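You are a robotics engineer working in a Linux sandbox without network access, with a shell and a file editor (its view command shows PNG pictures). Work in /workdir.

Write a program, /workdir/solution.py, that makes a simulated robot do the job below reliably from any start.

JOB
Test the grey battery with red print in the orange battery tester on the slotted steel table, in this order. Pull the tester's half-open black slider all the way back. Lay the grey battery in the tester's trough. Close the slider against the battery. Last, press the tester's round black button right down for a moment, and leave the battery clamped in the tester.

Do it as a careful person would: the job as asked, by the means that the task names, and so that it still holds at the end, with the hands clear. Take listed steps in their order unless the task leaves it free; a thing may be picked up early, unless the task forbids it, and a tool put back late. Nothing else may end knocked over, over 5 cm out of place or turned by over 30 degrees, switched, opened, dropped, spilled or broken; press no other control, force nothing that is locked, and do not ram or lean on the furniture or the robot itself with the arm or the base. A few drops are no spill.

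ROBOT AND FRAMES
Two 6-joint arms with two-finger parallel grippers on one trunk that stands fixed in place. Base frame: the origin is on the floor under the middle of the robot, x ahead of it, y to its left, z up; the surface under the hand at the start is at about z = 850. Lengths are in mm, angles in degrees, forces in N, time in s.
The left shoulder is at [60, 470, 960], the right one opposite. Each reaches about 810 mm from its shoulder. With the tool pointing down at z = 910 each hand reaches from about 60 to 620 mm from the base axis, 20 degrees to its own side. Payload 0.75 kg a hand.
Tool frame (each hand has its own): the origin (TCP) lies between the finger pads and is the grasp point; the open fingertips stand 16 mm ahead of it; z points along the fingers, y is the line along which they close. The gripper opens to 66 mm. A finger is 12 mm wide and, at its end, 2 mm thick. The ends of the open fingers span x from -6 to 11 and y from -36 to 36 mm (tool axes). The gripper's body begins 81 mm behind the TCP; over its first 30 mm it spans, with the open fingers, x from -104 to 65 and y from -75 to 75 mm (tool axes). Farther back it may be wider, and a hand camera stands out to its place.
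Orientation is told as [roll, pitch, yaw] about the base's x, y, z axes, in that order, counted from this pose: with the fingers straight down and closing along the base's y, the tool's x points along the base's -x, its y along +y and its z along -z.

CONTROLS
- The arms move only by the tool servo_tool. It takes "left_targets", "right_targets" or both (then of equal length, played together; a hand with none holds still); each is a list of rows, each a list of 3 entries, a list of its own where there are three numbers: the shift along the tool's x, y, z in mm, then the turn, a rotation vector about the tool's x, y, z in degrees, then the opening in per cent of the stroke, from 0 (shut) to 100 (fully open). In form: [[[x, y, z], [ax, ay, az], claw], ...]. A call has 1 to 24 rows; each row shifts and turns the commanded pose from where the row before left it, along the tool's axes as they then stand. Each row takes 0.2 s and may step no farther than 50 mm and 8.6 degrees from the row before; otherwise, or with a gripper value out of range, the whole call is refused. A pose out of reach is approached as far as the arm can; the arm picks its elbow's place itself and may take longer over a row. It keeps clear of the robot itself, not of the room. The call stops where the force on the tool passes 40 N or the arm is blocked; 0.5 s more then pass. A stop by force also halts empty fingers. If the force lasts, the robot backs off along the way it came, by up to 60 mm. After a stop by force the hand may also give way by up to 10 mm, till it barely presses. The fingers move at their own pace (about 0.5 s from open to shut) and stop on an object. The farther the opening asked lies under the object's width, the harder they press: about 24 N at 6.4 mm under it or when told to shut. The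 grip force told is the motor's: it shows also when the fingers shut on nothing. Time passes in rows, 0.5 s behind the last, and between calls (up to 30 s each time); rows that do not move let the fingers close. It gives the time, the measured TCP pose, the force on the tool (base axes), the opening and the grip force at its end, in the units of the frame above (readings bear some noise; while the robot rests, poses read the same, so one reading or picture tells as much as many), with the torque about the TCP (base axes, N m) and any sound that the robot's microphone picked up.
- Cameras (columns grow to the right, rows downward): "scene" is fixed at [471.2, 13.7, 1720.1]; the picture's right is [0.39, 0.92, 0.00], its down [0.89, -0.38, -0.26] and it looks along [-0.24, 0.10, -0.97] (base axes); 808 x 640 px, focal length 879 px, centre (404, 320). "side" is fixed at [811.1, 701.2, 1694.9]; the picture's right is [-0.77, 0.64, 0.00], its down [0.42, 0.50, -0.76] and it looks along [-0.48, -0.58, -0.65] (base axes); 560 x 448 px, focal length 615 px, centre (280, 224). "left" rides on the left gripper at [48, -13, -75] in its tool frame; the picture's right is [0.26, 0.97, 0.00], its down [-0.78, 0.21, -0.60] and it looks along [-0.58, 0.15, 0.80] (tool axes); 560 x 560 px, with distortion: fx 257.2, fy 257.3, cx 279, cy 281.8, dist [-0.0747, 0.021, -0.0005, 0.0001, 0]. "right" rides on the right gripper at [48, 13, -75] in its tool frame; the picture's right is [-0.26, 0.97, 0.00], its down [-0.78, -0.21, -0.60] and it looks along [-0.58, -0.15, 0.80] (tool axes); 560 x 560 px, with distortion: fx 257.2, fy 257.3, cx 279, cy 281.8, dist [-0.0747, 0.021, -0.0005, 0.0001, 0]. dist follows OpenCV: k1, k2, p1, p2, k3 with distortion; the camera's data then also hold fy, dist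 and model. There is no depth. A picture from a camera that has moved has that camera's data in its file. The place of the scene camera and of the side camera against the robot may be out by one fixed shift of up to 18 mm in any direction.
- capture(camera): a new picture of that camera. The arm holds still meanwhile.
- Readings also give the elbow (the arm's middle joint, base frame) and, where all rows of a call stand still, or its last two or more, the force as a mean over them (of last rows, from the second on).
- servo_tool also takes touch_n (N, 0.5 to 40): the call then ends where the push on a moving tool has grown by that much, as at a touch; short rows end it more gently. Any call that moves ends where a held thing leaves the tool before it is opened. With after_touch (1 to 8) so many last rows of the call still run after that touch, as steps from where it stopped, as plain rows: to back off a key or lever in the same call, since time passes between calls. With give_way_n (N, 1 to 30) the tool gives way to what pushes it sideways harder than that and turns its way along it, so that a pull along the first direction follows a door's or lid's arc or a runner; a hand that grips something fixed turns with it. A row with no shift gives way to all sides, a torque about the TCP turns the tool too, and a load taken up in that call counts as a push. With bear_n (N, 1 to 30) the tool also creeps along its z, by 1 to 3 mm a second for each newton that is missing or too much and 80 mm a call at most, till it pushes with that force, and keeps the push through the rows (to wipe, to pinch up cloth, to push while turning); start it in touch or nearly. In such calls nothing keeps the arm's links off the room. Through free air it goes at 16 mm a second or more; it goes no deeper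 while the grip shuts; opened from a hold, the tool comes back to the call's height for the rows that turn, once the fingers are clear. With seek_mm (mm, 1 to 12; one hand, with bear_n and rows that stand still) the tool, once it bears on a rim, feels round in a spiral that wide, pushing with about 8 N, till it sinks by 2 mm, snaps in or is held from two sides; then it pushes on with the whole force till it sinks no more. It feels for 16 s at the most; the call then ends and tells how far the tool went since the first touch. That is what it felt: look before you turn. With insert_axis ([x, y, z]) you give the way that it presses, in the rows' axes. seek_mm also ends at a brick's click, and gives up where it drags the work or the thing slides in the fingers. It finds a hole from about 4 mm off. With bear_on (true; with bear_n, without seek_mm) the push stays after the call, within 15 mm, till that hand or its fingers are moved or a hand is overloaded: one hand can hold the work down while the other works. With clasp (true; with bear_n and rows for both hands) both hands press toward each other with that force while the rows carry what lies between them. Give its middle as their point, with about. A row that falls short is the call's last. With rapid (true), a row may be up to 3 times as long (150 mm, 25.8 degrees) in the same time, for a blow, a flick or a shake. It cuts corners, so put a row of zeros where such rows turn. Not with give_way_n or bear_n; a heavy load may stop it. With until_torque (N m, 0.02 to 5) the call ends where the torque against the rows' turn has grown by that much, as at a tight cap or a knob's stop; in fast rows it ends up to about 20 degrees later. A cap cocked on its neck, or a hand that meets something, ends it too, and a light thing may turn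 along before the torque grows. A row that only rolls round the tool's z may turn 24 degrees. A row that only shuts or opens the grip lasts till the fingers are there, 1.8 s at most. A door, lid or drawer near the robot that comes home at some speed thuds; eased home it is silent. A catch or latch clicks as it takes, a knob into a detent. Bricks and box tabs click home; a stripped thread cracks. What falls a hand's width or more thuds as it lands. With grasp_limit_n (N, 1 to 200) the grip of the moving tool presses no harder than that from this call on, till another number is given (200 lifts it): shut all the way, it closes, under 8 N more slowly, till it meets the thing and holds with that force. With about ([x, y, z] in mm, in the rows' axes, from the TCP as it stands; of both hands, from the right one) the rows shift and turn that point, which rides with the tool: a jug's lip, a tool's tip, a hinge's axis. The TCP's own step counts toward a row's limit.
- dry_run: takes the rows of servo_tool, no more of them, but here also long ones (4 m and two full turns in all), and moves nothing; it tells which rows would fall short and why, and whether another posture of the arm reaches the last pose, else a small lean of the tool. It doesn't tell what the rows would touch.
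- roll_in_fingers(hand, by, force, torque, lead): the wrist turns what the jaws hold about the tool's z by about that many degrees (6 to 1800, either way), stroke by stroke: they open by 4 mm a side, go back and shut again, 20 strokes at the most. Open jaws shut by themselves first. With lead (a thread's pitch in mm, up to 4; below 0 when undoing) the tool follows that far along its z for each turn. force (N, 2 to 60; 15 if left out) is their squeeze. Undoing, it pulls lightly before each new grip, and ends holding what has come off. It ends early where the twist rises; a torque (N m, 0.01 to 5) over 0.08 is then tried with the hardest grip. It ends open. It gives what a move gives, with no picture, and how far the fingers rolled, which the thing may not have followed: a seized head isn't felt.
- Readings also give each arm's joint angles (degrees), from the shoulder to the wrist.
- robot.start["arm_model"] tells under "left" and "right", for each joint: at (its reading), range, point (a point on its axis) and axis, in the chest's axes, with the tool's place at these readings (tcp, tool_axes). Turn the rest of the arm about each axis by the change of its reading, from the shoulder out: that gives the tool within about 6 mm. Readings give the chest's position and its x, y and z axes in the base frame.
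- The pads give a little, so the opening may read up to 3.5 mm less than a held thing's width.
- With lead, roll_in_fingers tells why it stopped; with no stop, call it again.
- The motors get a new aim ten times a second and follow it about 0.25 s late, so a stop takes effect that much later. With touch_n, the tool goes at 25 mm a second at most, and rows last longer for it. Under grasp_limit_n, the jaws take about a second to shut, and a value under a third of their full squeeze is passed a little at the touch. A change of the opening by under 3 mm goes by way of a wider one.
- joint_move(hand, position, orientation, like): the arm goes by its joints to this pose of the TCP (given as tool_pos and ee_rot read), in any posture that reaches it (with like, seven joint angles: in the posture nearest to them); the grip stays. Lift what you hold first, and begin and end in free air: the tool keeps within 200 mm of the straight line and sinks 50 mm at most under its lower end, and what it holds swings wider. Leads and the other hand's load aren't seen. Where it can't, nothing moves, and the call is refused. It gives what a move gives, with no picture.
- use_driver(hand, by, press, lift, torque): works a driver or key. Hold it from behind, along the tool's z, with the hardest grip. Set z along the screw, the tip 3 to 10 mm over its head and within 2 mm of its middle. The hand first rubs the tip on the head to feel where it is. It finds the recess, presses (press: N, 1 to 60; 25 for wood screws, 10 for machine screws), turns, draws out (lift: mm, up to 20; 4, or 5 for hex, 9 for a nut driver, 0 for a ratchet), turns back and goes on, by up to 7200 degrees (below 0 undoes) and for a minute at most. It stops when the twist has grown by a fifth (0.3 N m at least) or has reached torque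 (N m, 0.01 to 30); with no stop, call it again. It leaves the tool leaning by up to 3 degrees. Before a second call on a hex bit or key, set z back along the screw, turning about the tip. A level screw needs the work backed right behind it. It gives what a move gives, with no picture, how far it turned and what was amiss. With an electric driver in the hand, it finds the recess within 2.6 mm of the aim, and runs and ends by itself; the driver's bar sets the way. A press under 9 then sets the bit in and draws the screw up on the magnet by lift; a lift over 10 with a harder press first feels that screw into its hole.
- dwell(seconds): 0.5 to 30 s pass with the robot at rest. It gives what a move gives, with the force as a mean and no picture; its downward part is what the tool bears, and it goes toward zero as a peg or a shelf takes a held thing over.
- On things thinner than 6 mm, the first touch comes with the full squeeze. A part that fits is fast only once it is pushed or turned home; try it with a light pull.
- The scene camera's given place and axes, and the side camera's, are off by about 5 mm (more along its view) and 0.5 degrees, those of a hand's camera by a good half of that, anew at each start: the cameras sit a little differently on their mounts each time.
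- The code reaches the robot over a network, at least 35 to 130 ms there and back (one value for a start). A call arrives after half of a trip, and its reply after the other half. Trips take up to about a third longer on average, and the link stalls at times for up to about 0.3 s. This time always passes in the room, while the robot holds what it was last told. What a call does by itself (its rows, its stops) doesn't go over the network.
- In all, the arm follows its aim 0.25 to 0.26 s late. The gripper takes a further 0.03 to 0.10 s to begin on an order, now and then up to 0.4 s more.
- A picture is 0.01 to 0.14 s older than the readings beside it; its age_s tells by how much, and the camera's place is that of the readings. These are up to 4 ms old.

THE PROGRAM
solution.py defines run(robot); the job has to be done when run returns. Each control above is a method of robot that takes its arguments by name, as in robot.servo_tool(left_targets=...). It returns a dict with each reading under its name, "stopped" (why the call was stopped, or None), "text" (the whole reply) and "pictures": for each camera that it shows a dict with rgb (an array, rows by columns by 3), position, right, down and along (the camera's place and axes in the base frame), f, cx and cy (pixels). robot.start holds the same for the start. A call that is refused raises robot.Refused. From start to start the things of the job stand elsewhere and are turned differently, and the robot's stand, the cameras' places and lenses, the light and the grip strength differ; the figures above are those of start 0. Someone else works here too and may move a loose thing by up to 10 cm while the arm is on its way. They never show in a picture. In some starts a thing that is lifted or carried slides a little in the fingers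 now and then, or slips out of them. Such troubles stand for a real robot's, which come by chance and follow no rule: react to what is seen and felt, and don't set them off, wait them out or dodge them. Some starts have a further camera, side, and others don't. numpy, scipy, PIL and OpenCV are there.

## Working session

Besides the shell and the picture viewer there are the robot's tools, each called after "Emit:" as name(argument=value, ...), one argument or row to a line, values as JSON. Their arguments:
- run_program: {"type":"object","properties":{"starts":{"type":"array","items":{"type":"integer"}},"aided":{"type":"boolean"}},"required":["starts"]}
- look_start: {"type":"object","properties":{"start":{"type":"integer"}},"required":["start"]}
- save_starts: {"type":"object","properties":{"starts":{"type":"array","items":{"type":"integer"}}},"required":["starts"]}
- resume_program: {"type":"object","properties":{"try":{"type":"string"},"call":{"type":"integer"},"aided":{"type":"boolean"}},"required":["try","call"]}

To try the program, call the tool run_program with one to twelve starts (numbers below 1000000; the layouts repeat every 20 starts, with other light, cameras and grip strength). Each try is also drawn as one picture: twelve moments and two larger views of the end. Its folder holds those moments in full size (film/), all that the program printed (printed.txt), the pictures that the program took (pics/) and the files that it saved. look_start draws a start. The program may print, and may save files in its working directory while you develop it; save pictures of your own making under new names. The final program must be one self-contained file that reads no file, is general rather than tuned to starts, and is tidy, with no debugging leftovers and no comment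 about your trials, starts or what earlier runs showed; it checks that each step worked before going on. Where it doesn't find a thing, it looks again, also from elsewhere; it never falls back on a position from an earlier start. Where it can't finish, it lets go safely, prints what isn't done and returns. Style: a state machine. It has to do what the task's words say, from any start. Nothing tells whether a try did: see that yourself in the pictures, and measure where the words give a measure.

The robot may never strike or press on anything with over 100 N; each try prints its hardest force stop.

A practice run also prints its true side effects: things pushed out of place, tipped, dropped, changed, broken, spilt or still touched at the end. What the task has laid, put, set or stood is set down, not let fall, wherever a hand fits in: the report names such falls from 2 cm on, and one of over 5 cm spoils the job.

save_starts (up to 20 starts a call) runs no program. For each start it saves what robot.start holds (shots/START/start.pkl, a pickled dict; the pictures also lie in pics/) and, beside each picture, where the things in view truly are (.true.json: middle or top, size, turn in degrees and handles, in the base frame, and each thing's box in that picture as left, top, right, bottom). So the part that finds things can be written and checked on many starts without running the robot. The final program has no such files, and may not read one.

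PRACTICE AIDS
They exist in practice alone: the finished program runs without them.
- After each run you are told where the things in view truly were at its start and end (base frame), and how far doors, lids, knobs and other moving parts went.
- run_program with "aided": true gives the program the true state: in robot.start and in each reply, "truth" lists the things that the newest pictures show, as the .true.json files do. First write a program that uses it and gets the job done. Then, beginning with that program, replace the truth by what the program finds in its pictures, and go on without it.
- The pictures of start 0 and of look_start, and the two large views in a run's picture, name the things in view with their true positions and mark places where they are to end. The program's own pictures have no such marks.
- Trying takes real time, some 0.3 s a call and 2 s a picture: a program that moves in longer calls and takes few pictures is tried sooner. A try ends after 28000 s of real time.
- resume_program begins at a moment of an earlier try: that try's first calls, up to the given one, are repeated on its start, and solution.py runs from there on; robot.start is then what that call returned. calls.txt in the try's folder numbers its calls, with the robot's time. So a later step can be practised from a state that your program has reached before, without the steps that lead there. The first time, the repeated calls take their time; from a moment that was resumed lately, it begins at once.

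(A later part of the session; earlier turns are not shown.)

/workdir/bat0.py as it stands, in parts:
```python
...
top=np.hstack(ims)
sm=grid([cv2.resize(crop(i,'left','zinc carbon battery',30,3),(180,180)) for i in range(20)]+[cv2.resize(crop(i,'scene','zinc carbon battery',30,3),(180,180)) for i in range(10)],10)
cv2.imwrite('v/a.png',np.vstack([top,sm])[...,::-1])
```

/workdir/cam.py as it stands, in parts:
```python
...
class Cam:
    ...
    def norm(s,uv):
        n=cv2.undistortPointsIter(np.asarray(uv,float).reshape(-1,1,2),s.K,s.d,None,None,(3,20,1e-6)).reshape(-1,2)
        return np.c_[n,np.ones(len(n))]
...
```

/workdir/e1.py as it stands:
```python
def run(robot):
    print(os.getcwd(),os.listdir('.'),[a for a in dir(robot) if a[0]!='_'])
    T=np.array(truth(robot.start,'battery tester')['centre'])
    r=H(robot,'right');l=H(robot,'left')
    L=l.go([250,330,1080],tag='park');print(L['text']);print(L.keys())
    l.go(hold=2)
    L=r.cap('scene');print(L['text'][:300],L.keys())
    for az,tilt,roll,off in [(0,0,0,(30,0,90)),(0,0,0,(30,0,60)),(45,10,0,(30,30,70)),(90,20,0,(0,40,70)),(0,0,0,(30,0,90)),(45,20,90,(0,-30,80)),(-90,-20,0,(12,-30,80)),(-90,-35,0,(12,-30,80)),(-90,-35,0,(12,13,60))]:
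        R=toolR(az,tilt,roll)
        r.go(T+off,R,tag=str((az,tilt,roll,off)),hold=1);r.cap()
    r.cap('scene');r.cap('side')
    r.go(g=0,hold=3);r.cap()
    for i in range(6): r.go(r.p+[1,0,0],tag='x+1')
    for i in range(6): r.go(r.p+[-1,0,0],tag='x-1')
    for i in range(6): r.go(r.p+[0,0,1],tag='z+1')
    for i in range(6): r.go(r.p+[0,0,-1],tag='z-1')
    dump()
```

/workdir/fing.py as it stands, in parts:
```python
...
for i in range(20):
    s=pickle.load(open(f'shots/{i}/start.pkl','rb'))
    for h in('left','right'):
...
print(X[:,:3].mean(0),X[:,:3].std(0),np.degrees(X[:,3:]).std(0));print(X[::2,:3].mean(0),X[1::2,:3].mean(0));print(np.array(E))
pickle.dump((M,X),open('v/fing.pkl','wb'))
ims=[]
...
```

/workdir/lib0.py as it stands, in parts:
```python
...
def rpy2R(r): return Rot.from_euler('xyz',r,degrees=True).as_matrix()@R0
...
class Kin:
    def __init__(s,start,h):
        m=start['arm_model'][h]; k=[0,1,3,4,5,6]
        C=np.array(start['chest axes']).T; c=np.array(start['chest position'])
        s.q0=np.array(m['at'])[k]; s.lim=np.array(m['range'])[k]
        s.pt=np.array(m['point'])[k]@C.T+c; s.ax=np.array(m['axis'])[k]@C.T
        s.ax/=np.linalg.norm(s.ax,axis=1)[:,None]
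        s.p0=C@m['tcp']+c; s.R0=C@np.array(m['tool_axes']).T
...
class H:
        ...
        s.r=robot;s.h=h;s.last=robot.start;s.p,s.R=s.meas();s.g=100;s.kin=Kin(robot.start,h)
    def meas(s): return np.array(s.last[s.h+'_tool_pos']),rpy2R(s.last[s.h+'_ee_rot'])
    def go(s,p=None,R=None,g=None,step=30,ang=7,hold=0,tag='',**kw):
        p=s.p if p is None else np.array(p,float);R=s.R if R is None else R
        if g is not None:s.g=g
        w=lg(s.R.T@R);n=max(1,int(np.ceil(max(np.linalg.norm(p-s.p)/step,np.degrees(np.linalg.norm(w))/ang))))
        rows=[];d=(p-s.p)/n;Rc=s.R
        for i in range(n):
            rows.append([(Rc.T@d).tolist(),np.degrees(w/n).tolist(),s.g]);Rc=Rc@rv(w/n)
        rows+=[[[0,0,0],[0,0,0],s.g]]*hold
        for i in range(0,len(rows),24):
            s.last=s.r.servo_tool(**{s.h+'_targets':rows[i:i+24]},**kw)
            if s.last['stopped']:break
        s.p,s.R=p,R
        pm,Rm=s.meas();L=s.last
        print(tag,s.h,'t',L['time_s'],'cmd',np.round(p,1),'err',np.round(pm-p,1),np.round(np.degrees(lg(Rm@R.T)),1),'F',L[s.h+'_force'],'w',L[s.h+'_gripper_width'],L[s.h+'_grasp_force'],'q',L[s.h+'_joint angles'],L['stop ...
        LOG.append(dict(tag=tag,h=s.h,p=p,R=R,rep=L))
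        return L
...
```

View /workdir/v/a.png

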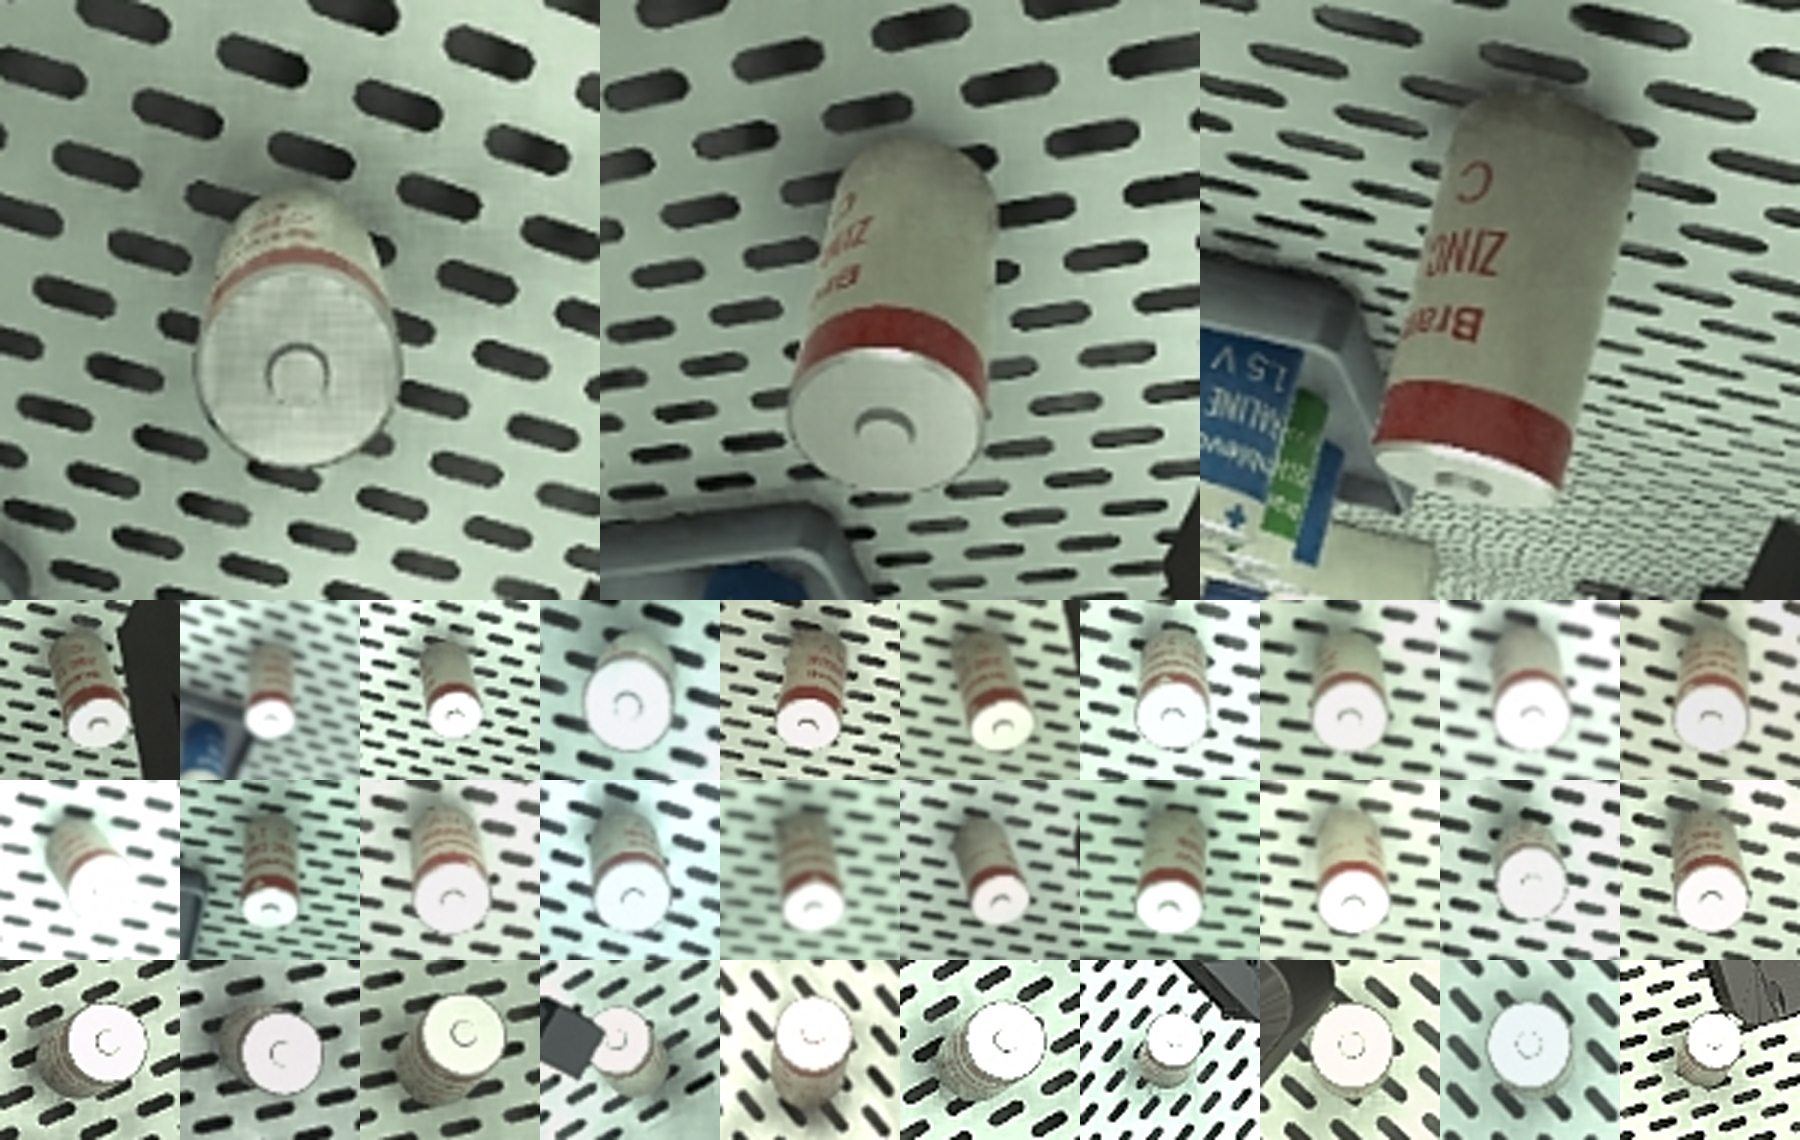

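```bash
cd /workdir; mkdir -p src; cat > src/a_vision.py <<'E'
"""Test the grey battery with red print in the orange battery tester.

The joints are soft and their readings are some degrees out, so all fine moves
are closed over the hand cameras: the table's slots tell where a camera truly
is, and the outline of the fingers tells where it sits on its hand.

Lengths are in mm, angles in degrees. A pose is a 4 x 4 matrix in the base frame.
"""
import enum
import itertools
from dataclasses import dataclass

import cv2
import numpy as np
from scipy.optimize import least_squares
from scipy.spatial import cKDTree
from scipy.spatial.transform import Rotation

TABLE_Z = 850.0
ROW_PITCH, SLOT_PITCH = 10.185, 20.683      # every other row is staggered by half a slot

# Tester frame: origin on the table under its middle, y along the trough
# towards the fixed (minus) contact, z up.
TESTER_HALF = np.array([42.5, 60.0])
DECK_Z = 22.0
TROUGH_X, CONTACT_Y = 12.5, 45.0
SLIDER_SHUT_Y, SLIDER_TRAVEL, SLIDER_TOP, SLIDER_WIDTH = -12.0, 30.0, 58.0, 24.0
BUTTON = np.array([-25.5, -35.0, 29.5])     # middle of its top
BUTTON_TRAVEL = 3.0
DISPLAY_MIDDLE, DISPLAY_HALF = np.array([-25.5, 23.0]), np.array([12.5, 28.5])

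# Battery frame: origin in its middle, z towards the plus end with the red band.
RADIUS, HALF_LENGTH = 13.0, 25.0
BAND_FROM, BAND_TO = 15.0, 23.0

# Tool frame: the outline of an open finger as the hand camera sees it, each
# edge with a direction into the finger, and the middle of the fingers' ends.
STROKE = 66.0
FINGER_EDGES = (((-0.7, 33.0, 16.0), (-22.0, 38.7, -45.0), (1, 0, 0)),
                ((8.8, 36.2, 16.0), (16.4, 50.5, -20.0), (-1, 0, 0)),
                ((-0.7, 33.0, 16.0), (8.8, 33.0, 16.0), (0, 0, -1)))
TIP = np.array([4.0, 0.0, 16.0])

UP = np.array([0.0, 0.0, 1.0])
FINGERS_DOWN = np.diag([-1.0, 1.0, -1.0])


# ---------------------------------------------------------------- geometry

def turn(vector):
    """Rotation matrix of a rotation vector."""
    return cv2.Rodrigues(np.radians(np.asarray(vector, float)))[0]


def turn_vector(matrix):
    return Rotation.from_matrix(matrix).as_rotvec(degrees=True)


def make_pose(point=(0, 0, 0), axes=None):
    pose = np.eye(4)
    pose[:3, 3] = point
    if axes is not None:
        pose[:3, :3] = axes
    return pose


def shifted(pose, by):
    return make_pose(pose[:3, 3] + by, pose[:3, :3])


def apply(pose, points):
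    return np.asarray(points, float) @ pose[:3, :3].T + pose[:3, 3]


def unit(vector):
    return vector / np.maximum(np.linalg.norm(vector, axis=-1, keepdims=True), 1e-9)


def azimuth(vector):
    return np.degrees(np.arctan2(vector[1], vector[0]))


def wrapped(angle):
    return (angle + 180) % 360 - 180


def grid(*axes):
    return np.stack(np.meshgrid(*axes, indexing="ij"), -1).reshape(-1, len(axes)).astype(float)


def span(reach, step):
    return np.arange(-reach, reach + step / 2, step)


def ramp(value, zero, one):
    return np.clip((value - zero) / (one - zero), 0, 1)


def box_distance(points, half):
    """Signed distance from a rectangle about the origin, negative inside."""
    return (np.abs(points) - half).max(-1)


# ---------------------------------------------------------------- pictures

RED, ORANGE, LIGHT, PLAIN, SOLID = range(5)


def camera_pose(picture):
    axes = np.array([picture["right"], picture["down"], picture["along"]], float).T
    return make_pose(picture["position"], Rotation.from_matrix(axes).as_matrix())


class View:
    """A picture, the pose of its camera and the feature maps that patterns are matched on."""

    def __init__(self, picture, pose):
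        self.pose = pose
        self.located = False
        f = picture["f"]
        self.lens = np.array([[f, 0, picture["cx"]], [0, picture.get("fy", f), picture["cy"]], [0, 0, 1.0]])
        self.distortion = np.array(picture.get("dist", np.zeros(5)), float)

        rgb = picture["rgb"].astype(np.float32)
        green = rgb[..., 1]
        around = cv2.blur(cv2.morphologyEx(green, cv2.MORPH_CLOSE, np.ones((21, 21))), (5, 5))
        self.slot_mask = ((green < 0.6 * around) & (around > 70)).astype(np.uint8)

        # The steel between the slots sets the white balance and the scale of brightness.
        steel = (cv2.dilate(self.slot_mask, np.ones((7, 7))) > 0) & (green > 0.85 * around) & (green > 70)
        white = np.median(rgb[steel], axis=0) if steel.any() else np.full(3, 200.0, np.float32)
        rgb = cv2.GaussianBlur(rgb, (0, 0), 0.7) / white
        r, g, b = np.moveaxis(np.log(rgb + 0.06), -1, 0)
        light = rgb.max(-1)
        yellowness = (g - b) / np.maximum(r - g, 0.05)
        red = ramp(r - g, 0.17, 0.6) * ramp(yellowness, 0.55, 0.3)
        orange = ramp(r - b, 0.3, 0.9) * ramp(yellowness, 0.25, 0.5) * ramp(r - g, 0.15, 0.3)
        plain = ramp(light / (around / white[1] + 0.01), 0.35, 0.55) * ramp(light, 0.22, 0.32) * (1 - orange)
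        solid = ramp(cv2.morphologyEx(light, cv2.MORPH_CLOSE, np.ones((5, 5))), 0.65, 0.25)
        self.maps = [m.astype(np.float32) for m in (red, orange, ramp(light, 0.3, 1.0), plain, solid)]

    @property
    def eye(self):
        return self.pose[:3, 3]

    def project(self, points):
        local = (points - self.eye) @ self.pose[:3, :3]
        depth = np.maximum(local[..., 2], 1e-3)
        x, y = np.clip(local[..., 0] / depth, -3, 3), np.clip(local[..., 1] / depth, -3, 3)
        k1, k2, p1, p2, k3 = self.distortion
        rr = x * x + y * y
        gain = 1 + rr * (k1 + rr * (k2 + rr * k3))
        u = x * gain + 2 * p1 * x * y + p2 * (rr + 2 * x * x)
        v = y * gain + 2 * p2 * x * y + p1 * (rr + 2 * y * y)
        return u * self.lens[0, 0] + self.lens[0, 2], v * self.lens[1, 1] + self.lens[1, 2]

    def rays(self, pixels):
        flat = cv2.undistortPoints(np.asarray(pixels, float).reshape(-1, 1, 2), self.lens, self.distortion)
        return np.c_[flat.reshape(-1, 2), np.ones(len(flat))] @ self.pose[:3, :3].T

    def on_level(self, pixel, z):
        """The point at height z that a pixel shows, or None where it looks past that level."""
        ray = self.rays(pixel)[0]
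        reach = (z - self.eye[2]) / ray[2] if abs(ray[2]) > 0.03 else -1
        return self.eye + reach * ray if reach > 0 else None

    def sample(self, feature, points):
        """A feature map at points given as an array of poses by points by 3."""
        u, v = self.project(points)
        return cv2.remap(self.maps[feature], u.astype(np.float32), v.astype(np.float32), cv2.INTER_LINEAR)

    def blobs(self, feature, level, min_pixels):
        """The middle pixels of a feature's blobs, the largest first."""
        _, _, stats, middles = cv2.connectedComponentsWithStats((self.maps[feature] > level).astype(np.uint8))
        return [middles[i] for i in 1 + np.argsort(-stats[1:, 4]) if stats[i, 4] >= min_pixels]

    def slot_rays(self):
        """Rays to the dark blobs that have the size of a slot."""
        _, _, stats, middles = cv2.connectedComponentsWithStats(self.slot_mask, connectivity=4)
        rays = self.rays(middles)
        steep = np.maximum(-rays[:, 2], 1e-3)
        area = stats[:, 4] * ((self.eye[2] - TABLE_Z) / self.lens[0, 0]) ** 2 / steep ** 3
        rows, columns = self.slot_mask.shape
        whole = (stats[:, :2].min(1) > 0) & (stats[:, 0] + stats[:, 2] < columns) & (stats[:, 1] + stats[:, 3] < rows)
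        return rays[whole & (steep > 0.2) & (stats[:, 4] >= 8) & (area > 22) & (area < 130)]


class Table:
    """The slot pattern: locates cameras over it and notes where it was seen bare."""

    def __init__(self, view):
        self.anchor = None
        self.bare = np.zeros((0, 2))
        slots = self._hits(view.slot_rays(), view.eye, np.zeros(4))
        angles = np.radians(np.arange(-90.0, 90.0))
        fit = np.zeros(len(angles))
        if len(slots) > 1:
            steps = np.diff(slots[cKDTree(slots).query_pairs(30, output_type="ndarray")], axis=1)[:, 0]
            fit = np.cos(2 * np.pi / ROW_PITCH * steps @ [np.cos(angles), np.sin(angles)]).sum(0)
        self.axes = turn(UP * np.degrees(angles[fit.argmax()]))[:2, :2]

    @staticmethod
    def _hits(rays, eye, error):
        """Where rays meet the table, with the camera turned by error[:3] and raised by error[3]."""
        rays = rays @ turn(error[:3]).T
        return eye[:2] + rays[:, :2] * ((TABLE_Z - eye[2] - error[3]) / rays[:, 2:])

    def _nearest_node(self, offsets):
        across, along = np.moveaxis(offsets @ self.axes, -1, 0)
        nodes = []
        for row in (np.floor(across / ROW_PITCH), np.floor(across / ROW_PITCH) + 1):
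            column = np.round(along / SLOT_PITCH - row / 2) + row / 2
            nodes.append(np.stack([row * ROW_PITCH, column * SLOT_PITCH], -1) @ self.axes.T)
        first, second = (np.linalg.norm(node - offsets, axis=-1, keepdims=True) for node in nodes)
        return np.where(first < second, *nodes)

    def _grow(self, rays, eye, seed, apart):
        """Fit the camera's error and a slot's place to ever wider rings of slots about that one."""
        x = np.r_[np.zeros(4), seed]
        for radius in (18, 28, 40, 60, 90, 130, 200, 400):
            hits = self._hits(rays, eye, x)
            nodes = self._nearest_node(hits - x[4:])
            near = (apart < radius) & (np.linalg.norm(hits - x[4:] - nodes, axis=1) < (4 if radius < 50 else 2))
            weight = 300 / np.hypot(np.linalg.norm(hits[near] - eye[:2], axis=1), eye[2] - TABLE_Z)

            def misfit(x):
                off = self._hits(rays[near], eye, x) - x[4:] - nodes[near]
                return np.r_[(off * weight[:, None]).ravel(), x[:3] / 3.5, x[3] / 8]

            x = least_squares(misfit, x, loss="soft_l1", max_nfev=8).x
        hits = self._hits(rays, eye, x) - x[4:]
        return x, hits[np.linalg.norm(hits - self._nearest_node(hits), axis=1) < 1.0] + x[4:]

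    def locate(self, view):
        """Correct the view's pose. Along the table it goes to the nearest place that fits the slots."""
        rays, eye = view.slot_rays(), view.eye
        if len(rays) < 25:
            return view
        hits = self._hits(rays, eye, np.zeros(4))
        apart = np.linalg.norm(hits[:, None] - hits, axis=2)
        seeds = np.flatnonzero((apart < 28).sum(1) >= 8)
        seeds = seeds[np.argsort(np.linalg.norm(hits[seeds] - eye[:2], axis=1))]
        error, slots = None, ()
        for seed in seeds[:48:6]:
            x, fitting = self._grow(rays, eye, hits[seed], apart[seed])
            if len(fitting) > len(slots):
                error, slots = x, fitting
            if len(slots) > 0.7 * len(rays):
                break
        if len(slots) < max(25, 0.5 * len(rays)):
            return view
        if self.anchor is None:
            self.anchor = error[4:]
        offset = error[4:] - self.anchor
        shift = self._nearest_node(offset) - offset
        view.pose = make_pose(eye + np.r_[shift, error[3]], turn(error[:3]) @ view.pose[:3, :3])
        view.located = True
        self.bare = np.unique(np.vstack([self.bare, np.round((slots + shift) / 4) * 4]), axis=0)
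        return view

    def gap(self, points):
        """How far each point lies from table that was seen bare."""
        return cKDTree(self.bare).query(points[..., :2])[0]


# ---------------------------------------------------------------- finding things

def match(view, pattern, poses):
    """Score of a pattern, a list of (feature, weight, points), at each of some poses."""
    score = np.zeros(len(poses))
    for feature, weight, points in pattern:
        if len(points):
            placed = points @ poses[:, :3, :3].transpose(0, 2, 1) + poses[:, None, :3, 3]
            score += weight * view.sample(feature, placed).mean(1)
    return score


def search(view, pattern, pose_of, candidates, steps, rounds=5):
    """The best of the candidate parameters, refined on ever finer grids. Returns them and their score."""
    offsets = grid(*[(-1, -0.5, 0, 0.5, 1)] * len(steps)) * steps
    candidates = np.asarray(candidates, float)
    for _ in range(rounds + 1):
        scores = match(view, pattern, pose_of(candidates))
        best = candidates[scores.argmax()]
        candidates, offsets = best + offsets, offsets * 0.55
    return best, scores.max()


def shift_poses(shifts):
    poses = np.tile(np.eye(4), (len(shifts), 1, 1))
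    poses[:, :3, 3] = shifts
    return poses


def level_poses(params, z):
    """Poses at height z from rows of x, y and yaw."""
    poses = shift_poses(np.c_[params[:, :2], np.full(len(params), z)])
    poses[:, :3, :3] = Rotation.from_rotvec(params[:, 2:] * UP, degrees=True).as_matrix()
    return poses


def at_height(points, z):
    return np.c_[points, np.full(len(points), z)]


def find_camera_shift(view):
    """How far a hand camera sits from its told place, from the open fingers in a view in the tool frame."""
    def outline(widths):
        inside, outside = [], []
        for side, (start, end, inward) in itertools.product((-1, 1), FINGER_EDGES):
            start, end = np.array([start, end]) * [1, side, 1]
            points = np.linspace(start, end, int(np.linalg.norm(end - start) / 2) + 2)[1:-1]
            normals = unit(np.cross(points - view.eye, end - start))
            normals *= np.sign(normals @ inward)[:, None] * np.linalg.norm(points - view.eye, axis=1)[:, None] / 100
            inside += [points + width * normals for width in widths]
            outside += [points - width * normals for width in widths]
        return [(SOLID, 1, np.vstack(inside)), (SOLID, -1, np.vstack(outside))]

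    shift, _ = search(view, outline((1.0, 2.5)), shift_poses, grid(span(10, 2), span(8, 2), span(12, 2)), (2, 2, 2), 2)
    shift, score = search(view, outline((0.4, 0.9)), shift_poses, [shift], (1.2, 1.2, 1.2))
    return -shift if score > 0.3 else None


def tester_pattern(width, step):
    """Orange deck against the display and the button's ring, in a strip along their edges."""
    points = grid(span(TESTER_HALF[0] + width, step), span(TESTER_HALF[1] + width, step))
    from_marks = np.minimum(box_distance(points - DISPLAY_MIDDLE, DISPLAY_HALF),
                            np.linalg.norm(points - BUTTON[:2], axis=1) - 10.5)
    on_deck = box_distance(points, TESTER_HALF) < -1.5
    return [(ORANGE, 1, at_height(points[on_deck & (from_marks > 0) & (from_marks < width)], DECK_Z + 0.5)),
            (ORANGE, -1, at_height(points[(from_marks < 0) & (from_marks > -width)], DECK_Z + 0.5))]


TESTER_ROUGH, TESTER_FINE = tester_pattern(12, 4.3), tester_pattern(1.6, 0.83)


def find_tester(view, near=None):
    """The tester's pose, or None. With near, it is sought about that pose only."""
    def pose_of(params):
        return level_poses(params, TABLE_Z)

    if near is None:
        middles = [view.on_level(pixel, TABLE_Z + DECK_Z) for pixel in view.blobs(ORANGE, 0.5, 150)[:2]]
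        guesses = [np.r_[middle[:2], 0] + grid(span(30, 6), span(30, 6), np.arange(0, 360, 12))
                   for middle in middles if middle is not None]
    else:
        guesses = [np.r_[near[:2, 3], azimuth(near[:2, 0])] + grid(span(24, 4), span(24, 4), span(6, 6))]
    for candidates in guesses:
        params, _ = search(view, TESTER_ROUGH, pose_of, candidates, (4, 4, 6), 2)
        params, score = search(view, TESTER_FINE, pose_of, params + grid(span(3, 1), span(3, 1), span(4, 2)), (1, 1, 1.5))
        if score > 0.5:
            return pose_of(params[None])[0]
    return None


def find_slider(view, tester):
    """How far the slider is open, from the white cross on its black top, or None."""
    points = grid(span(9, 0.5), span(4.5, 0.5))
    cross = np.minimum(box_distance(points, [3.5, 1.0]), box_distance(points, [1.0, 3.5])) <= 0
    pattern = [(LIGHT, 1, at_height(points[cross], 0)), (LIGHT, -1, at_height(points[~cross], 0)),
               (ORANGE, -1, at_height(points, 0))]

    def pose_of(params):
        return tester @ shift_poses(at_height(params * [1, -1] + [TROUGH_X, SLIDER_SHUT_Y], SLIDER_TOP))

    params, score = search(view, pattern, pose_of, grid(span(2, 1), np.arange(-4, SLIDER_TRAVEL + 5)), (0.7, 0.7), 3)
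    return params[1] if score > 0.2 else None


def battery_pattern(eye):
    """The battery as seen from a point in its own frame: a red band on a plain body."""
    distance = max(np.hypot(eye[0], eye[1]), RADIUS + 0.5)
    facing, limb = np.arctan2(eye[1], eye[0]), np.arccos(RADIUS / distance)

    def mantle(start, end, step):
        across, along = grid(np.linspace(-0.97, 0.97, 17), np.arange(start + step / 2, end, step)).T
        angle = facing + np.arcsin(across * np.sin(limb))
        return np.c_[RADIUS * np.cos(angle), RADIUS * np.sin(angle), along]

    def beside(start, end, step):
        side, out, along = grid((-1, 1), (0.5, 1.5, 2.5), np.arange(start + step / 2, end, step)).T
        angle = facing + side * limb
        return np.c_[(RADIUS + out) * np.cos(angle), (RADIUS + out) * np.sin(angle), along]

    body = mantle(-HALF_LENGTH + 1, BAND_FROM, 2)
    return [(RED, 1.0, mantle(BAND_FROM, BAND_TO, 1)),
            (RED, -0.45, mantle(BAND_FROM - 3, BAND_FROM, 1)),
            (RED, -0.45, mantle(BAND_TO, BAND_TO + 3, 1)),
            (RED, -0.3, beside(BAND_FROM, BAND_TO, 1)),
            (PLAIN, 0.8, body),
            (PLAIN, -0.15, beside(-HALF_LENGTH, BAND_FROM, 1))]


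def fit_battery(view, pose_of, candidates, steps):
    """The best pose of a family, and whether the picture truly shows the battery there."""
    for _ in range(2):
        middle = pose_of(np.mean(candidates, axis=0)[None])[0]
        pattern = battery_pattern(apply(np.linalg.inv(middle), view.eye))
        params, score = search(view, pattern, pose_of, candidates, steps, 4)
        candidates = [params]
    pose = pose_of(params[None])
    band, below, above, beside, body, _ = (match(view, [(feature, 1, points)], pose)[0] for feature, _, points in pattern)
    shown = band > 0.3 and max(below, above, beside) < 0.6 * band and body > 0.88
    return pose[0], score if shown else 0.0


LYING = make_pose(axes=turn([0, 90, 0]))    # battery's z along x


def find_battery(view, tester, near=None, reach=150):
    """The battery's pose and its score, standing or lying on the table or the tester's deck, or (None, 0)."""
    def standing(params):
        return shift_poses(at_height(params, TABLE_Z + HALF_LENGTH))

    def lying(z):
        return lambda params: level_poses(params, z) @ LYING @ make_pose(-UP * band_middle)

    def plausible(point):
        return point is not None and np.linalg.norm(point[:2] - near[:2]) < reach

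    band_middle = (BAND_FROM + BAND_TO) / 2
    near = tester[:3, 3] if near is None else near
    found = [(None, 0.0)]
    for pixel in view.blobs(RED, 0.4, 8)[:12]:
        band = view.on_level(pixel, TABLE_Z + HALF_LENGTH + band_middle)
        if plausible(band):
            middle = band[:2] + 0.8 * RADIUS * unit(band[:2] - view.eye[:2])
            found.append(fit_battery(view, standing, middle + grid(span(12, 2), span(12, 2)), (2, 2)))
        for floor in (0.0, DECK_Z):
            band = view.on_level(pixel, TABLE_Z + floor + RADIUS)
            if not plausible(band):
                continue
            from_tester = box_distance(apply(np.linalg.inv(tester), band)[:2], TESTER_HALF)
            if from_tester > (15 if floor else np.inf) or from_tester < (-np.inf if floor else -15):
                continue
            for yaw in range(0, 360, 45):
                candidates = np.r_[band[:2], yaw] + grid(span(15, 5), span(15, 5), span(15, 15))
                found.append(fit_battery(view, lying(band[2]), candidates, (4, 4, 10)))
    return max(found, key=lambda pair: pair[1])
E
cat > t_vis.py <<'E'
exec(open('src/a_vision.py').read())
import pickle,json,time,sys
from lib0 import rpy2R
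np.set_printoptions(suppress=True,linewidth=200,precision=1)
M,X=pickle.load(open('v/fing.pkl','rb'))
for i in range(20):
    s=pickle.load(open(f'shots/{i}/start.pkl','rb'));th={}
    for c in s['pictures']:
        for t in json.load(open(f'shots/{i}/pics/000_{c}.true.json'))['things']: th[t['name']]=t
    V={c:View(p,camera_pose(p)) for c,p in s['pictures'].items()};tb=Table(V['scene']);o=[f"{azimuth(tb.axes[:,0]):.0f}"];t0=time.time()
    T0=make_pose(th['battery tester']['centre'][:2]+[850]);B0=np.array(th['zinc carbon battery']['centre'])
    for j,h in enumerate(('left','right')):
        tool=make_pose(s[h+'_tool_pos'],rpy2R(s[h+'_ee_rot']));v=V[h];cp=v.pose
        v.pose=np.linalg.inv(tool)@cp;sh=find_camera_shift(v)
        o.append(f"{h[0]}cal {None if sh is None else sh-X[2*i+j,:3]}");v.pose=tool@shifted(v.pose,0 if sh is None else sh)
    for c,v in V.items():
        tb.locate(v);T=find_tester(v);B,sc=find_battery(v,T0,reach=400)
        o.append(f"\n     {c} {v.located} T {None if T is None else (T[:2,3]-T0[:2,3],round(float(wrapped(azimuth(T[:2,0]))),1), find_slider(v,T))} B {None if B is None else (B[:3,3]-B0,round(float(sc),2))}".replace('array','').replace('np.float64',''))
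    print(i,round(time.time()-t0,1),' '.join(o))
E
python3 t_vis.py
```

```text
0 3.8 0 lcal [0.  0.3 0.5] rcal [-0.1 -0.   0.9] 
     scene True T None B None 
     right True T None B None 
     left True T (([-3.3,  8.9]), 0.2, (12.086625000000002)) B None 
     side True T None B None
1 4.6 0 lcal [-0.   0.6  1.5] rcal [-0.1 -0.1  1. ] 
     scene True T None B None 
     right True T None B None 
     left True T None B None 
     side True T None B None
2 2.4 0 lcal [-0.1 -0.2  0.6] rcal [-0.2  0.4  0.8] 
     scene True T None B None 
     right True T None B None 
     left True T None B None 
     side True T None B None
3 4.4 0 lcal [-0.1  0.3  0.7] rcal [-0.2  0.1  1.4] 
     scene True T None B None 
     right True T None B None 
     left True T None B None 
     side True T None B None
4 6.4 -1 lcal [-0.2 -0.   0.6] rcal [-0.1 -0.1  1.1] 
     scene True T None B None 
     right True T None B None 
     left True T None B (([-0.1, -8.8,  0. ]), 1.02) 
     side True T None B None
5 2.2 0 lcal [-0.1 -0.3  0.9] rcal [-0.1 -0.1  1. ] 
     scene True T None B None 
     right True T None B None 
     left True T None B None 
     side True T None B None
6 3.0 0 lcal [-0.   0.4  0.5] rcal [-0.1 -0.4  0.8] 
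     scene True T None B None 
     right True T None B None 
     left True T None B None 
     side True T None B (([ -4.2, -16.2,   0. ]), 0.9)
7 1.3 0 lcal [0.1 0.3 1.2] rcal [-0.2  0.   0.5] 
     scene True T None B None 
     right True T None B None 
     left True T None B None 
     side True T None B (([-17.1,   3.1,   0. ]), 1.04)
8 2.9 0 lcal [ 0.  -0.2  1.4] rcal [ 0.  -0.6  0.5] 
     scene True T None B None 
     right True T None B None 
     left True T None B None 
     side True T None B None
9 5.6 0 lcal [-0.1  0.1  0.8] rcal [-0.1  0.2  0.4] 
     scene True T None B None 
     right True T None B None 
     left True T None B None 
     side True T None B None
10 2.5 -1 lcal [-0.1  0.4  0.9] rcal [-0.  -0.   0.6] 
     scene True T None B None 
     right True T None B None 
     left True T None B None 
     side True T None B None
11 3.7 0 lcal [-0.6  0.2  0.1] rcal [-0.6 -0.1 -0.1] 
     scene True T None B None 
     right True T None B None 
     left True T None B None 
     side True T None B None
12 4.9 0 lcal [-0.1  0.2  0.9] rcal [-0.1  0.3  0.5] 
     scene True T None B None 
     right True T None B (([3. , 1.9, 0. ]), 1.06) 
     left True T None B None 
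     side True T None B None
13 1.9 0 lcal [-0.1 -0.3  0.7] rcal [-0.1  0.1  0.5] 
     scene True T None B None 
     right True T None B None 
     left True T None B None 
     side True T None B (([-1.1,  6.1,  0. ]), 0.96)
14 3.8 0 lcal [-0.1  0.4  0.7] rcal [ 0.  -0.4  0.7] 
     scene True T None B None 
     right True T None B None 
     left True T (([ 1.7, -4.4]), 0.3, (12.35)) B None 
     side True T None B (([12. ,  4.6,  0. ]), 0.99)
15 4.6 0 lcal [-0.1  0.1  0.7] rcal [-0.  -0.2  0.7] 
     scene True T None B None 
     right True T None B None 
     left True T None B None 
     side True T None B (([-8.8, 20.9,  0. ]), 0.96)
16 2.7 0 lcal [-0.1  0.3  0.8] rcal [-0.1  0.1  0.5] 
     scene True T None B None 
     right True T None B None 
     left True T None B None 
     side True T None B None
17 4.7 0 lcal [-0.1  0.1  0.8] rcal [0.2 0.2 0.9] 
     scene True T None B None 
     right True T None B None 
     left True T None B None 
     side True T None B None
18 2.3 -1 lcal [-0.5 -0.3  1. ] rcal [-0.1  0.3  0.5] 
     scene True T None B None 
     right True T None B None 
     left True T None B None 
     side True T None B None
19 3.6 1 lcal [-0.1  0.   1.1] rcal [-0.3  0.1  0.7] 
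     scene True T None B None 
     right True T None B None 
     left True T None B None 
     side True T None B (([ -5.3,  19.1, -12. ]), 0.91)
```

```bash
cd /workdir; cat > t_maps.py <<'E'
exec(open('src/a_vision.py').read())
import pickle,json
from mont import grid as G
np.set_printoptions(suppress=True,linewidth=200,precision=2)
ims=[]
for i,cam,name in [(0,'scene','battery tester'),(1,'left','battery tester'),(13,'scene','battery tester'),(0,'left','zinc carbon battery'),(1,'left','zinc carbon battery'),(10,'left','zinc carbon battery'),(16,'left','zinc carbon battery')]:
    s=pickle.load(open(f'shots/{i}/start.pkl','rb'));p=s['pictures'][cam];v=View(p,camera_pose(p))
    b=[t for t in json.load(open(f'shots/{i}/pics/000_{cam}.true.json'))['things'] if t['name']==name][0]['box'];cx=(b[0]+b[2])//2;cy=(b[1]+b[3])//2;h=80 if 'test' in name else 25
    for m in [p['rgb']]+[np.dstack([v.maps[k]*255]*3).astype(np.uint8) for k in (RED,ORANGE,PLAIN)]:
        ims.append(cv2.resize(m[cy-h:cy+h,cx-h:cx+h],(200,200),interpolation=cv2.INTER_NEAREST))
    print(np.array([np.median(p['rgb'][v.maps[k]>.5],axis=0) for k in (RED,ORANGE)]).ravel())
cv2.imwrite('v/a.png',G(ims,8)[...,::-1])
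E
python3 t_maps.py
```

```text
[ nan  nan  nan 187. 118.  76.]
[142.  67.  73. 225. 146.  89.]
[ nan  nan  nan 253. 174. 108.]
[131.  58.  59. 195. 120.  63.]
[142.  67.  73. 225. 146.  89.]
[162.  74.  78. 241. 159.  97.]
[134.  61.  62. 187. 122.  64.]
numpy/_core/fromnumeric.py:3860: RuntimeWarning: Mean of empty slice.
  return _methods._mean(a, axis=axis, dtype=dtype,
numpy/_core/_methods.py:136: RuntimeWarning: invalid value encountered in divide
  ret = um.true_divide(
```

View /workdir/v/a.png

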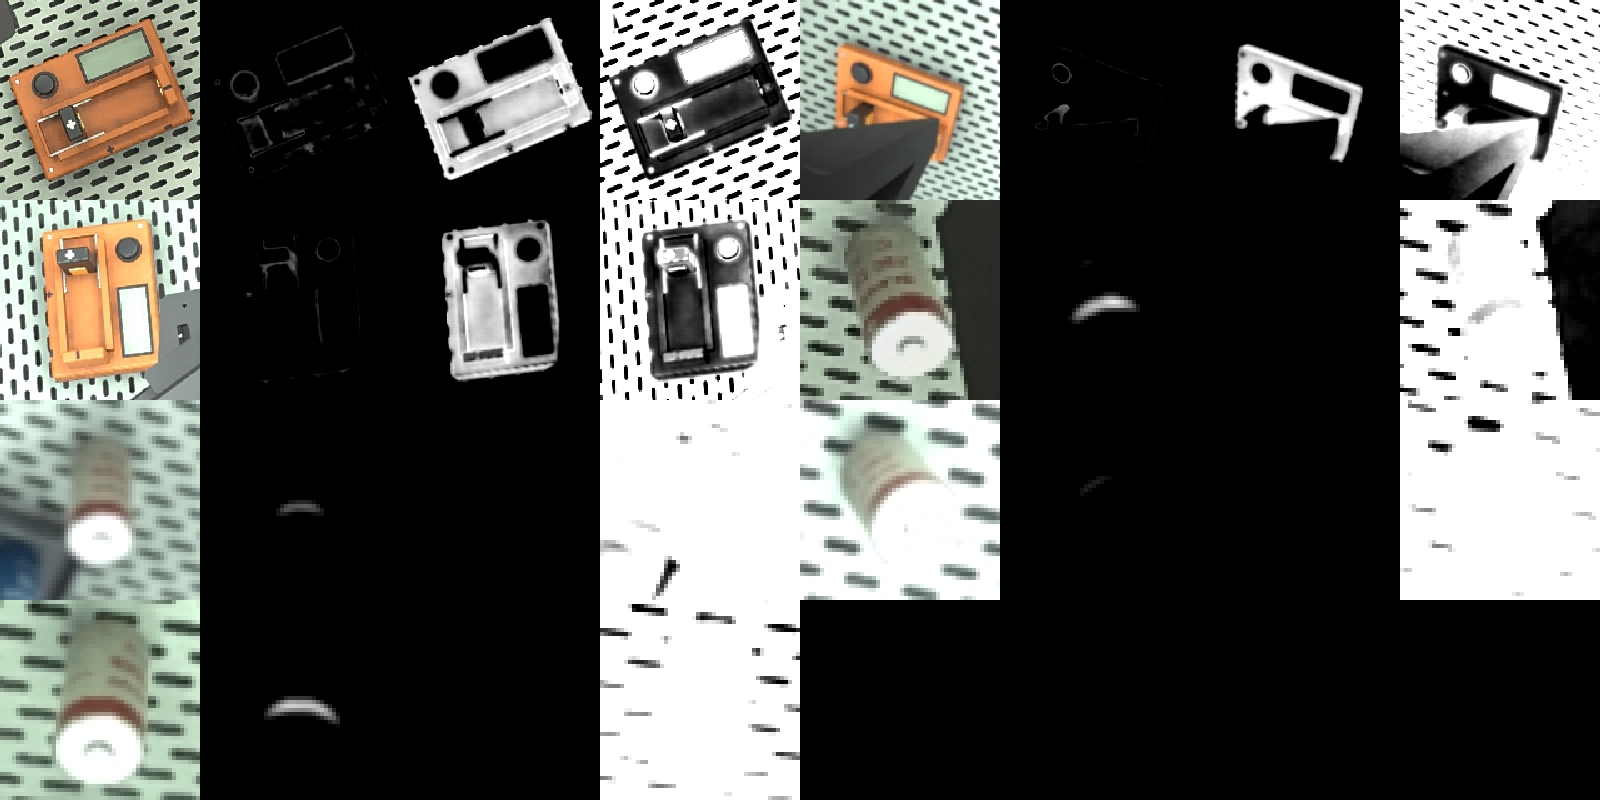

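```bash
cd /workdir; python3 - <<'E'
s=open('src/a_vision.py').read()
a=s.index('        around = cv2.blur(');b=s.index('    @property\n    def eye')
s=s[:a]+'''        size = int(8 * f / max(pose[2, 3] - TABLE_Z, 100)) | 1      # a little wider than a slot
        around = cv2.blur(cv2.morphologyEx(green, cv2.MORPH_CLOSE, np.ones((size, size))), (3, 3))
        self.slot_mask = ((green < 0.65 * around) & (around > 70)).astype(np.uint8)

        # The steel between the slots sets the white balance and the scale of brightness.
        steel = (cv2.dilate(self.slot_mask, np.ones((7, 7))) > 0) & (green > 0.85 * around) & (green > 70)
        white = np.median(rgb[steel], axis=0) if steel.any() else np.full(3, 200.0, np.float32)
        r, g, b = np.moveaxis(cv2.GaussianBlur(rgb, (0, 0), 0.6) / white, -1, 0)
        yellowness = (g - b) / np.maximum(r - g, 0.02)
        red = ramp(r - g, 0.06, 0.3) * ramp(yellowness, 0.45, 0.25) * ramp(b - g, 0.15, 0.08)
        orange = ramp(r - b, 0.08, 0.5) * ramp(yellowness, 0.2, 0.35) * ramp(yellowness, 2.5, 1.5)
        plain = ramp(green / (around + 1), 0.5, 0.8) * ramp(r, 0.25, 0.35) * (1 - orange)
        plain = np.maximum(plain, ramp(red, 0.0, 0.3))
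        solid = ramp(cv2.morphologyEx(np.maximum(r, g), cv2.MORPH_CLOSE, np.ones((5, 5))), 0.85, 0.2)
        self.maps = [m.astype(np.float32) for m in (red, orange, ramp(g, 0.3, 1.0), plain, solid)]

'''+s[b:]
s=s.replace('''        params, _ = search(view, TESTER_ROUGH, pose_of, candidates, (4, 4, 6), 2)
        params, score = search(view, TESTER_FINE, pose_of, params + grid(span(3, 1), span(3, 1), span(4, 2)), (1, 1, 1.5))
        if score > 0.5:
''','''        params, rough = search(view, TESTER_ROUGH, pose_of, candidates, (4, 4, 6), 2)
        params, fine = search(view, TESTER_FINE, pose_of, params + grid(span(3, 1), span(3, 1), span(4, 2)), (1, 1, 1.5))
        DBG.append((round(rough,2),round(fine,2)))
        if rough > 0.5 and fine > 0.25:
''').replace("view.blobs(RED, 0.4, 8)","view.blobs(RED, 0.3, 6)").replace("    shown = band","    DBG.append(np.array([score,band,below,above,beside,body]))\n    shown = band").replace("RED, ORANGE, LIGHT, PLAIN, SOLID = range(5)","RED, ORANGE, LIGHT, PLAIN, SOLID = range(5)\nDBG=[]")
open('src/a_vision.py','w').write(s)
t=open('t_vis.py').read()
t=t.replace("tb.locate(v);T=find_tester(v);B,sc=find_battery(v,T0,reach=400)","tb.locate(v);DBG.clear();T=find_tester(v);d1=DBG[:1];DBG.clear();B,sc=find_battery(v,T0,reach=400);d2=np.round(100*max(DBG,key=lambda a:a[0])).astype(int) if DBG else ''\n        if c in ('right',): continue").replace("{c} {v.located} T","{c} {int(v.located)} {d1} {d2} T").replace("find_slider(v,T))","round(find_slider(v,T) or -9,1))").replace("in range(20)","in eval(sys.argv[1])")
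open('t_vis.py','w').write(t)
E
python3 t_vis.py "range(0,20,2)"
```

```text
0 25.5 0 lcal [ 0.   0.2 -0.1] rcal [-0.1  0.1  0.5] 
     scene 1 [((0.92), (0.54))] [73 15  4  1 10 88] T (([-3.3,  9.5]), -0.0, (12.7)) B None 
     left 1 [((0.97), (0.64))] [91 37  7 15  0 91] T (([-3.1,  9.3]), 0.1, (12.5)) B (([-4.3,  7.9,  0. ]), 0.91) 
     side 1 [((0.03), (0.0))] [88 30 10  8  0 97] T None B None
2 25.9 0 lcal [-0.1 -0.2  0.3] rcal [-0.1  0.4  0.3] 
     scene 1 [((0.92), (0.55))] [80 39 35  4 14 83] T (([ 6.7, -5.8]), -0.2, (12.4)) B None 
     left 1 [] [82 31  9 21  0 96] T None B None 
     side 1 [((0.8), (0.27))] [63 14  3  9  2 76] T (([ 6.3, -5.6]), 0.0, (11.9)) B None
4 24.5 -1 lcal [-0.2 -0.1  0. ] rcal [-0.2 -0.   0.9] 
     scene 1 [((0.94), (0.54))] [83 43  9  4 29 84] T (([-11.6,   2.2]), -1.0, (13.0)) B None 
     left 1 [((0.28), (0.06))] [99 54 15 21  0 90] T None B (([-0.4, -9.1,  0. ]), 0.99) 
     side 1 [((0.17), (0.04))] [88 34 10  8  0 91] T None B (([-9.1, 22.3,  0. ]), 0.88)
6 31.1 0 lcal [0.  0.4 0.1] rcal [ 0.  -0.4  0.1] 
     scene 1 [((0.9), (0.47))] [73  7  4  3  1 91] T (([-15.5,  -4.8]), 0.2, (13.1)) B None 
     left 1 [((0.31), (0.08))] [77 26 10 15  2 92] T None B None 
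     side 1 [((0.77), (0.37))] [97 39  5  7  0 93] T (([ -5.9, -14.7]), 0.0, (13.5)) B (([ -4.7, -17. ,   0. ]), 0.97)
8 39.4 0 lcal [ 0.2 -0.2  0.5] rcal [ 0.  -0.5  0.2] 
     scene 1 [((0.74), (0.47))] [82 36 29 27  4 98] T (([11.1, -5.1]), -0.1, (12.9)) B None 
     left 1 [((0.46), (0.13))] [82 30  9 21  1 98] T None B None 
     side 1 [((0.74), (0.27))] [77 26  7  2 10 86] T (([10.9, -5.3]), 0.1, (13.1)) B None
10 33.5 -1 lcal [0.1 0.4 0.1] rcal [ 0.  -0.   0.1] 
     scene 1 [((0.96), (0.57))] [80 31 10 16  0 89] T (([11.3, -6. ]), -1.1, (12.7)) B (([15.1, -6.3,  0. ]), 0.8) 
     left 1 [((0.44), (0.13))] [71 16 13  2  2 93] T None B None 
     side 1 [((0.83), (0.28))] [75 34  5 12  8 78] T (([11.4, 14.8]), -0.2, (12.8)) B None
12 32.3 0 lcal [0.1 0.1 0.2] rcal [-0.   0.3 -0. ] 
     scene 1 [((0.82), (0.48))] [77 17  1  1  7 96] T (([-6.8, -7. ]), 0.1, (13.0)) B None 
     left 1 [((0.57), (0.44))] [85 36  9 19  0 93] T (([3.9, 2.9]), 0.0, -9) B (([3.1, 2.4, 0. ]), 0.85) 
     side 1 [((0.81), (0.32))] [70 38 14 27 17 81] T (([-6.9, -7.1]), 0.1, (13.2)) B None
14 31.0 0 lcal [-0.   0.4  0.2] rcal [ 0.  -0.3  0.3] 
     scene 1 [((0.94), (0.52))] [72  5  4  1  0 89] T (([12. ,  6.3]), 0.1, (12.8)) B None 
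     left 1 [((0.83), (0.52))] [81 26  3 16  0 96] T (([ 2. , -4.4]), 0.2, (12.5)) B None 
     side 1 [((0.67), (0.29))] [95 31  2  2  0 96] T (([10.5,  6.9]), 1.0, (14.3)) B (([12. ,  4.4,  0. ]), 0.95)
16 22.2 0 lcal [0.  0.3 0.4] rcal [0.  0.2 0.2] 
     scene 1 [((0.93), (0.62))] [73 11  5  3  3 86] T (([  0.4, -13. ]), 0.1, (12.6)) B None 
     left 1 [((0.68), (0.49))] [96 46  9 23  0 95] T (([-9.3, -3. ]), 0.2, -9) B (([-10.4,  -3.5,   0. ]), 0.96) 
     side 1 [((0.75), (0.31))] [78 19  5  6  0 96] T (([  0.3, -12.3]), 0.2, (14.0)) B None
18 29.1 -1 lcal [-0.4 -0.4  0. ] rcal [-0.   0.4  0.1] 
     scene 1 [((0.95), (0.55))] [77 16  7  7  3 92] T (([0.7, 6.7]), -1.0, (13.0)) B None 
     left 1 [((0.46), (0.12))] [58 12  2  0  5 74] T None B None 
     side 1 [((0.85), (0.43))] [87 32  7 18  3 99] T (([-10.1,  17.1]), -0.6, (12.6)) B (([-6.7, 17.5,  0. ]), 0.87)
```

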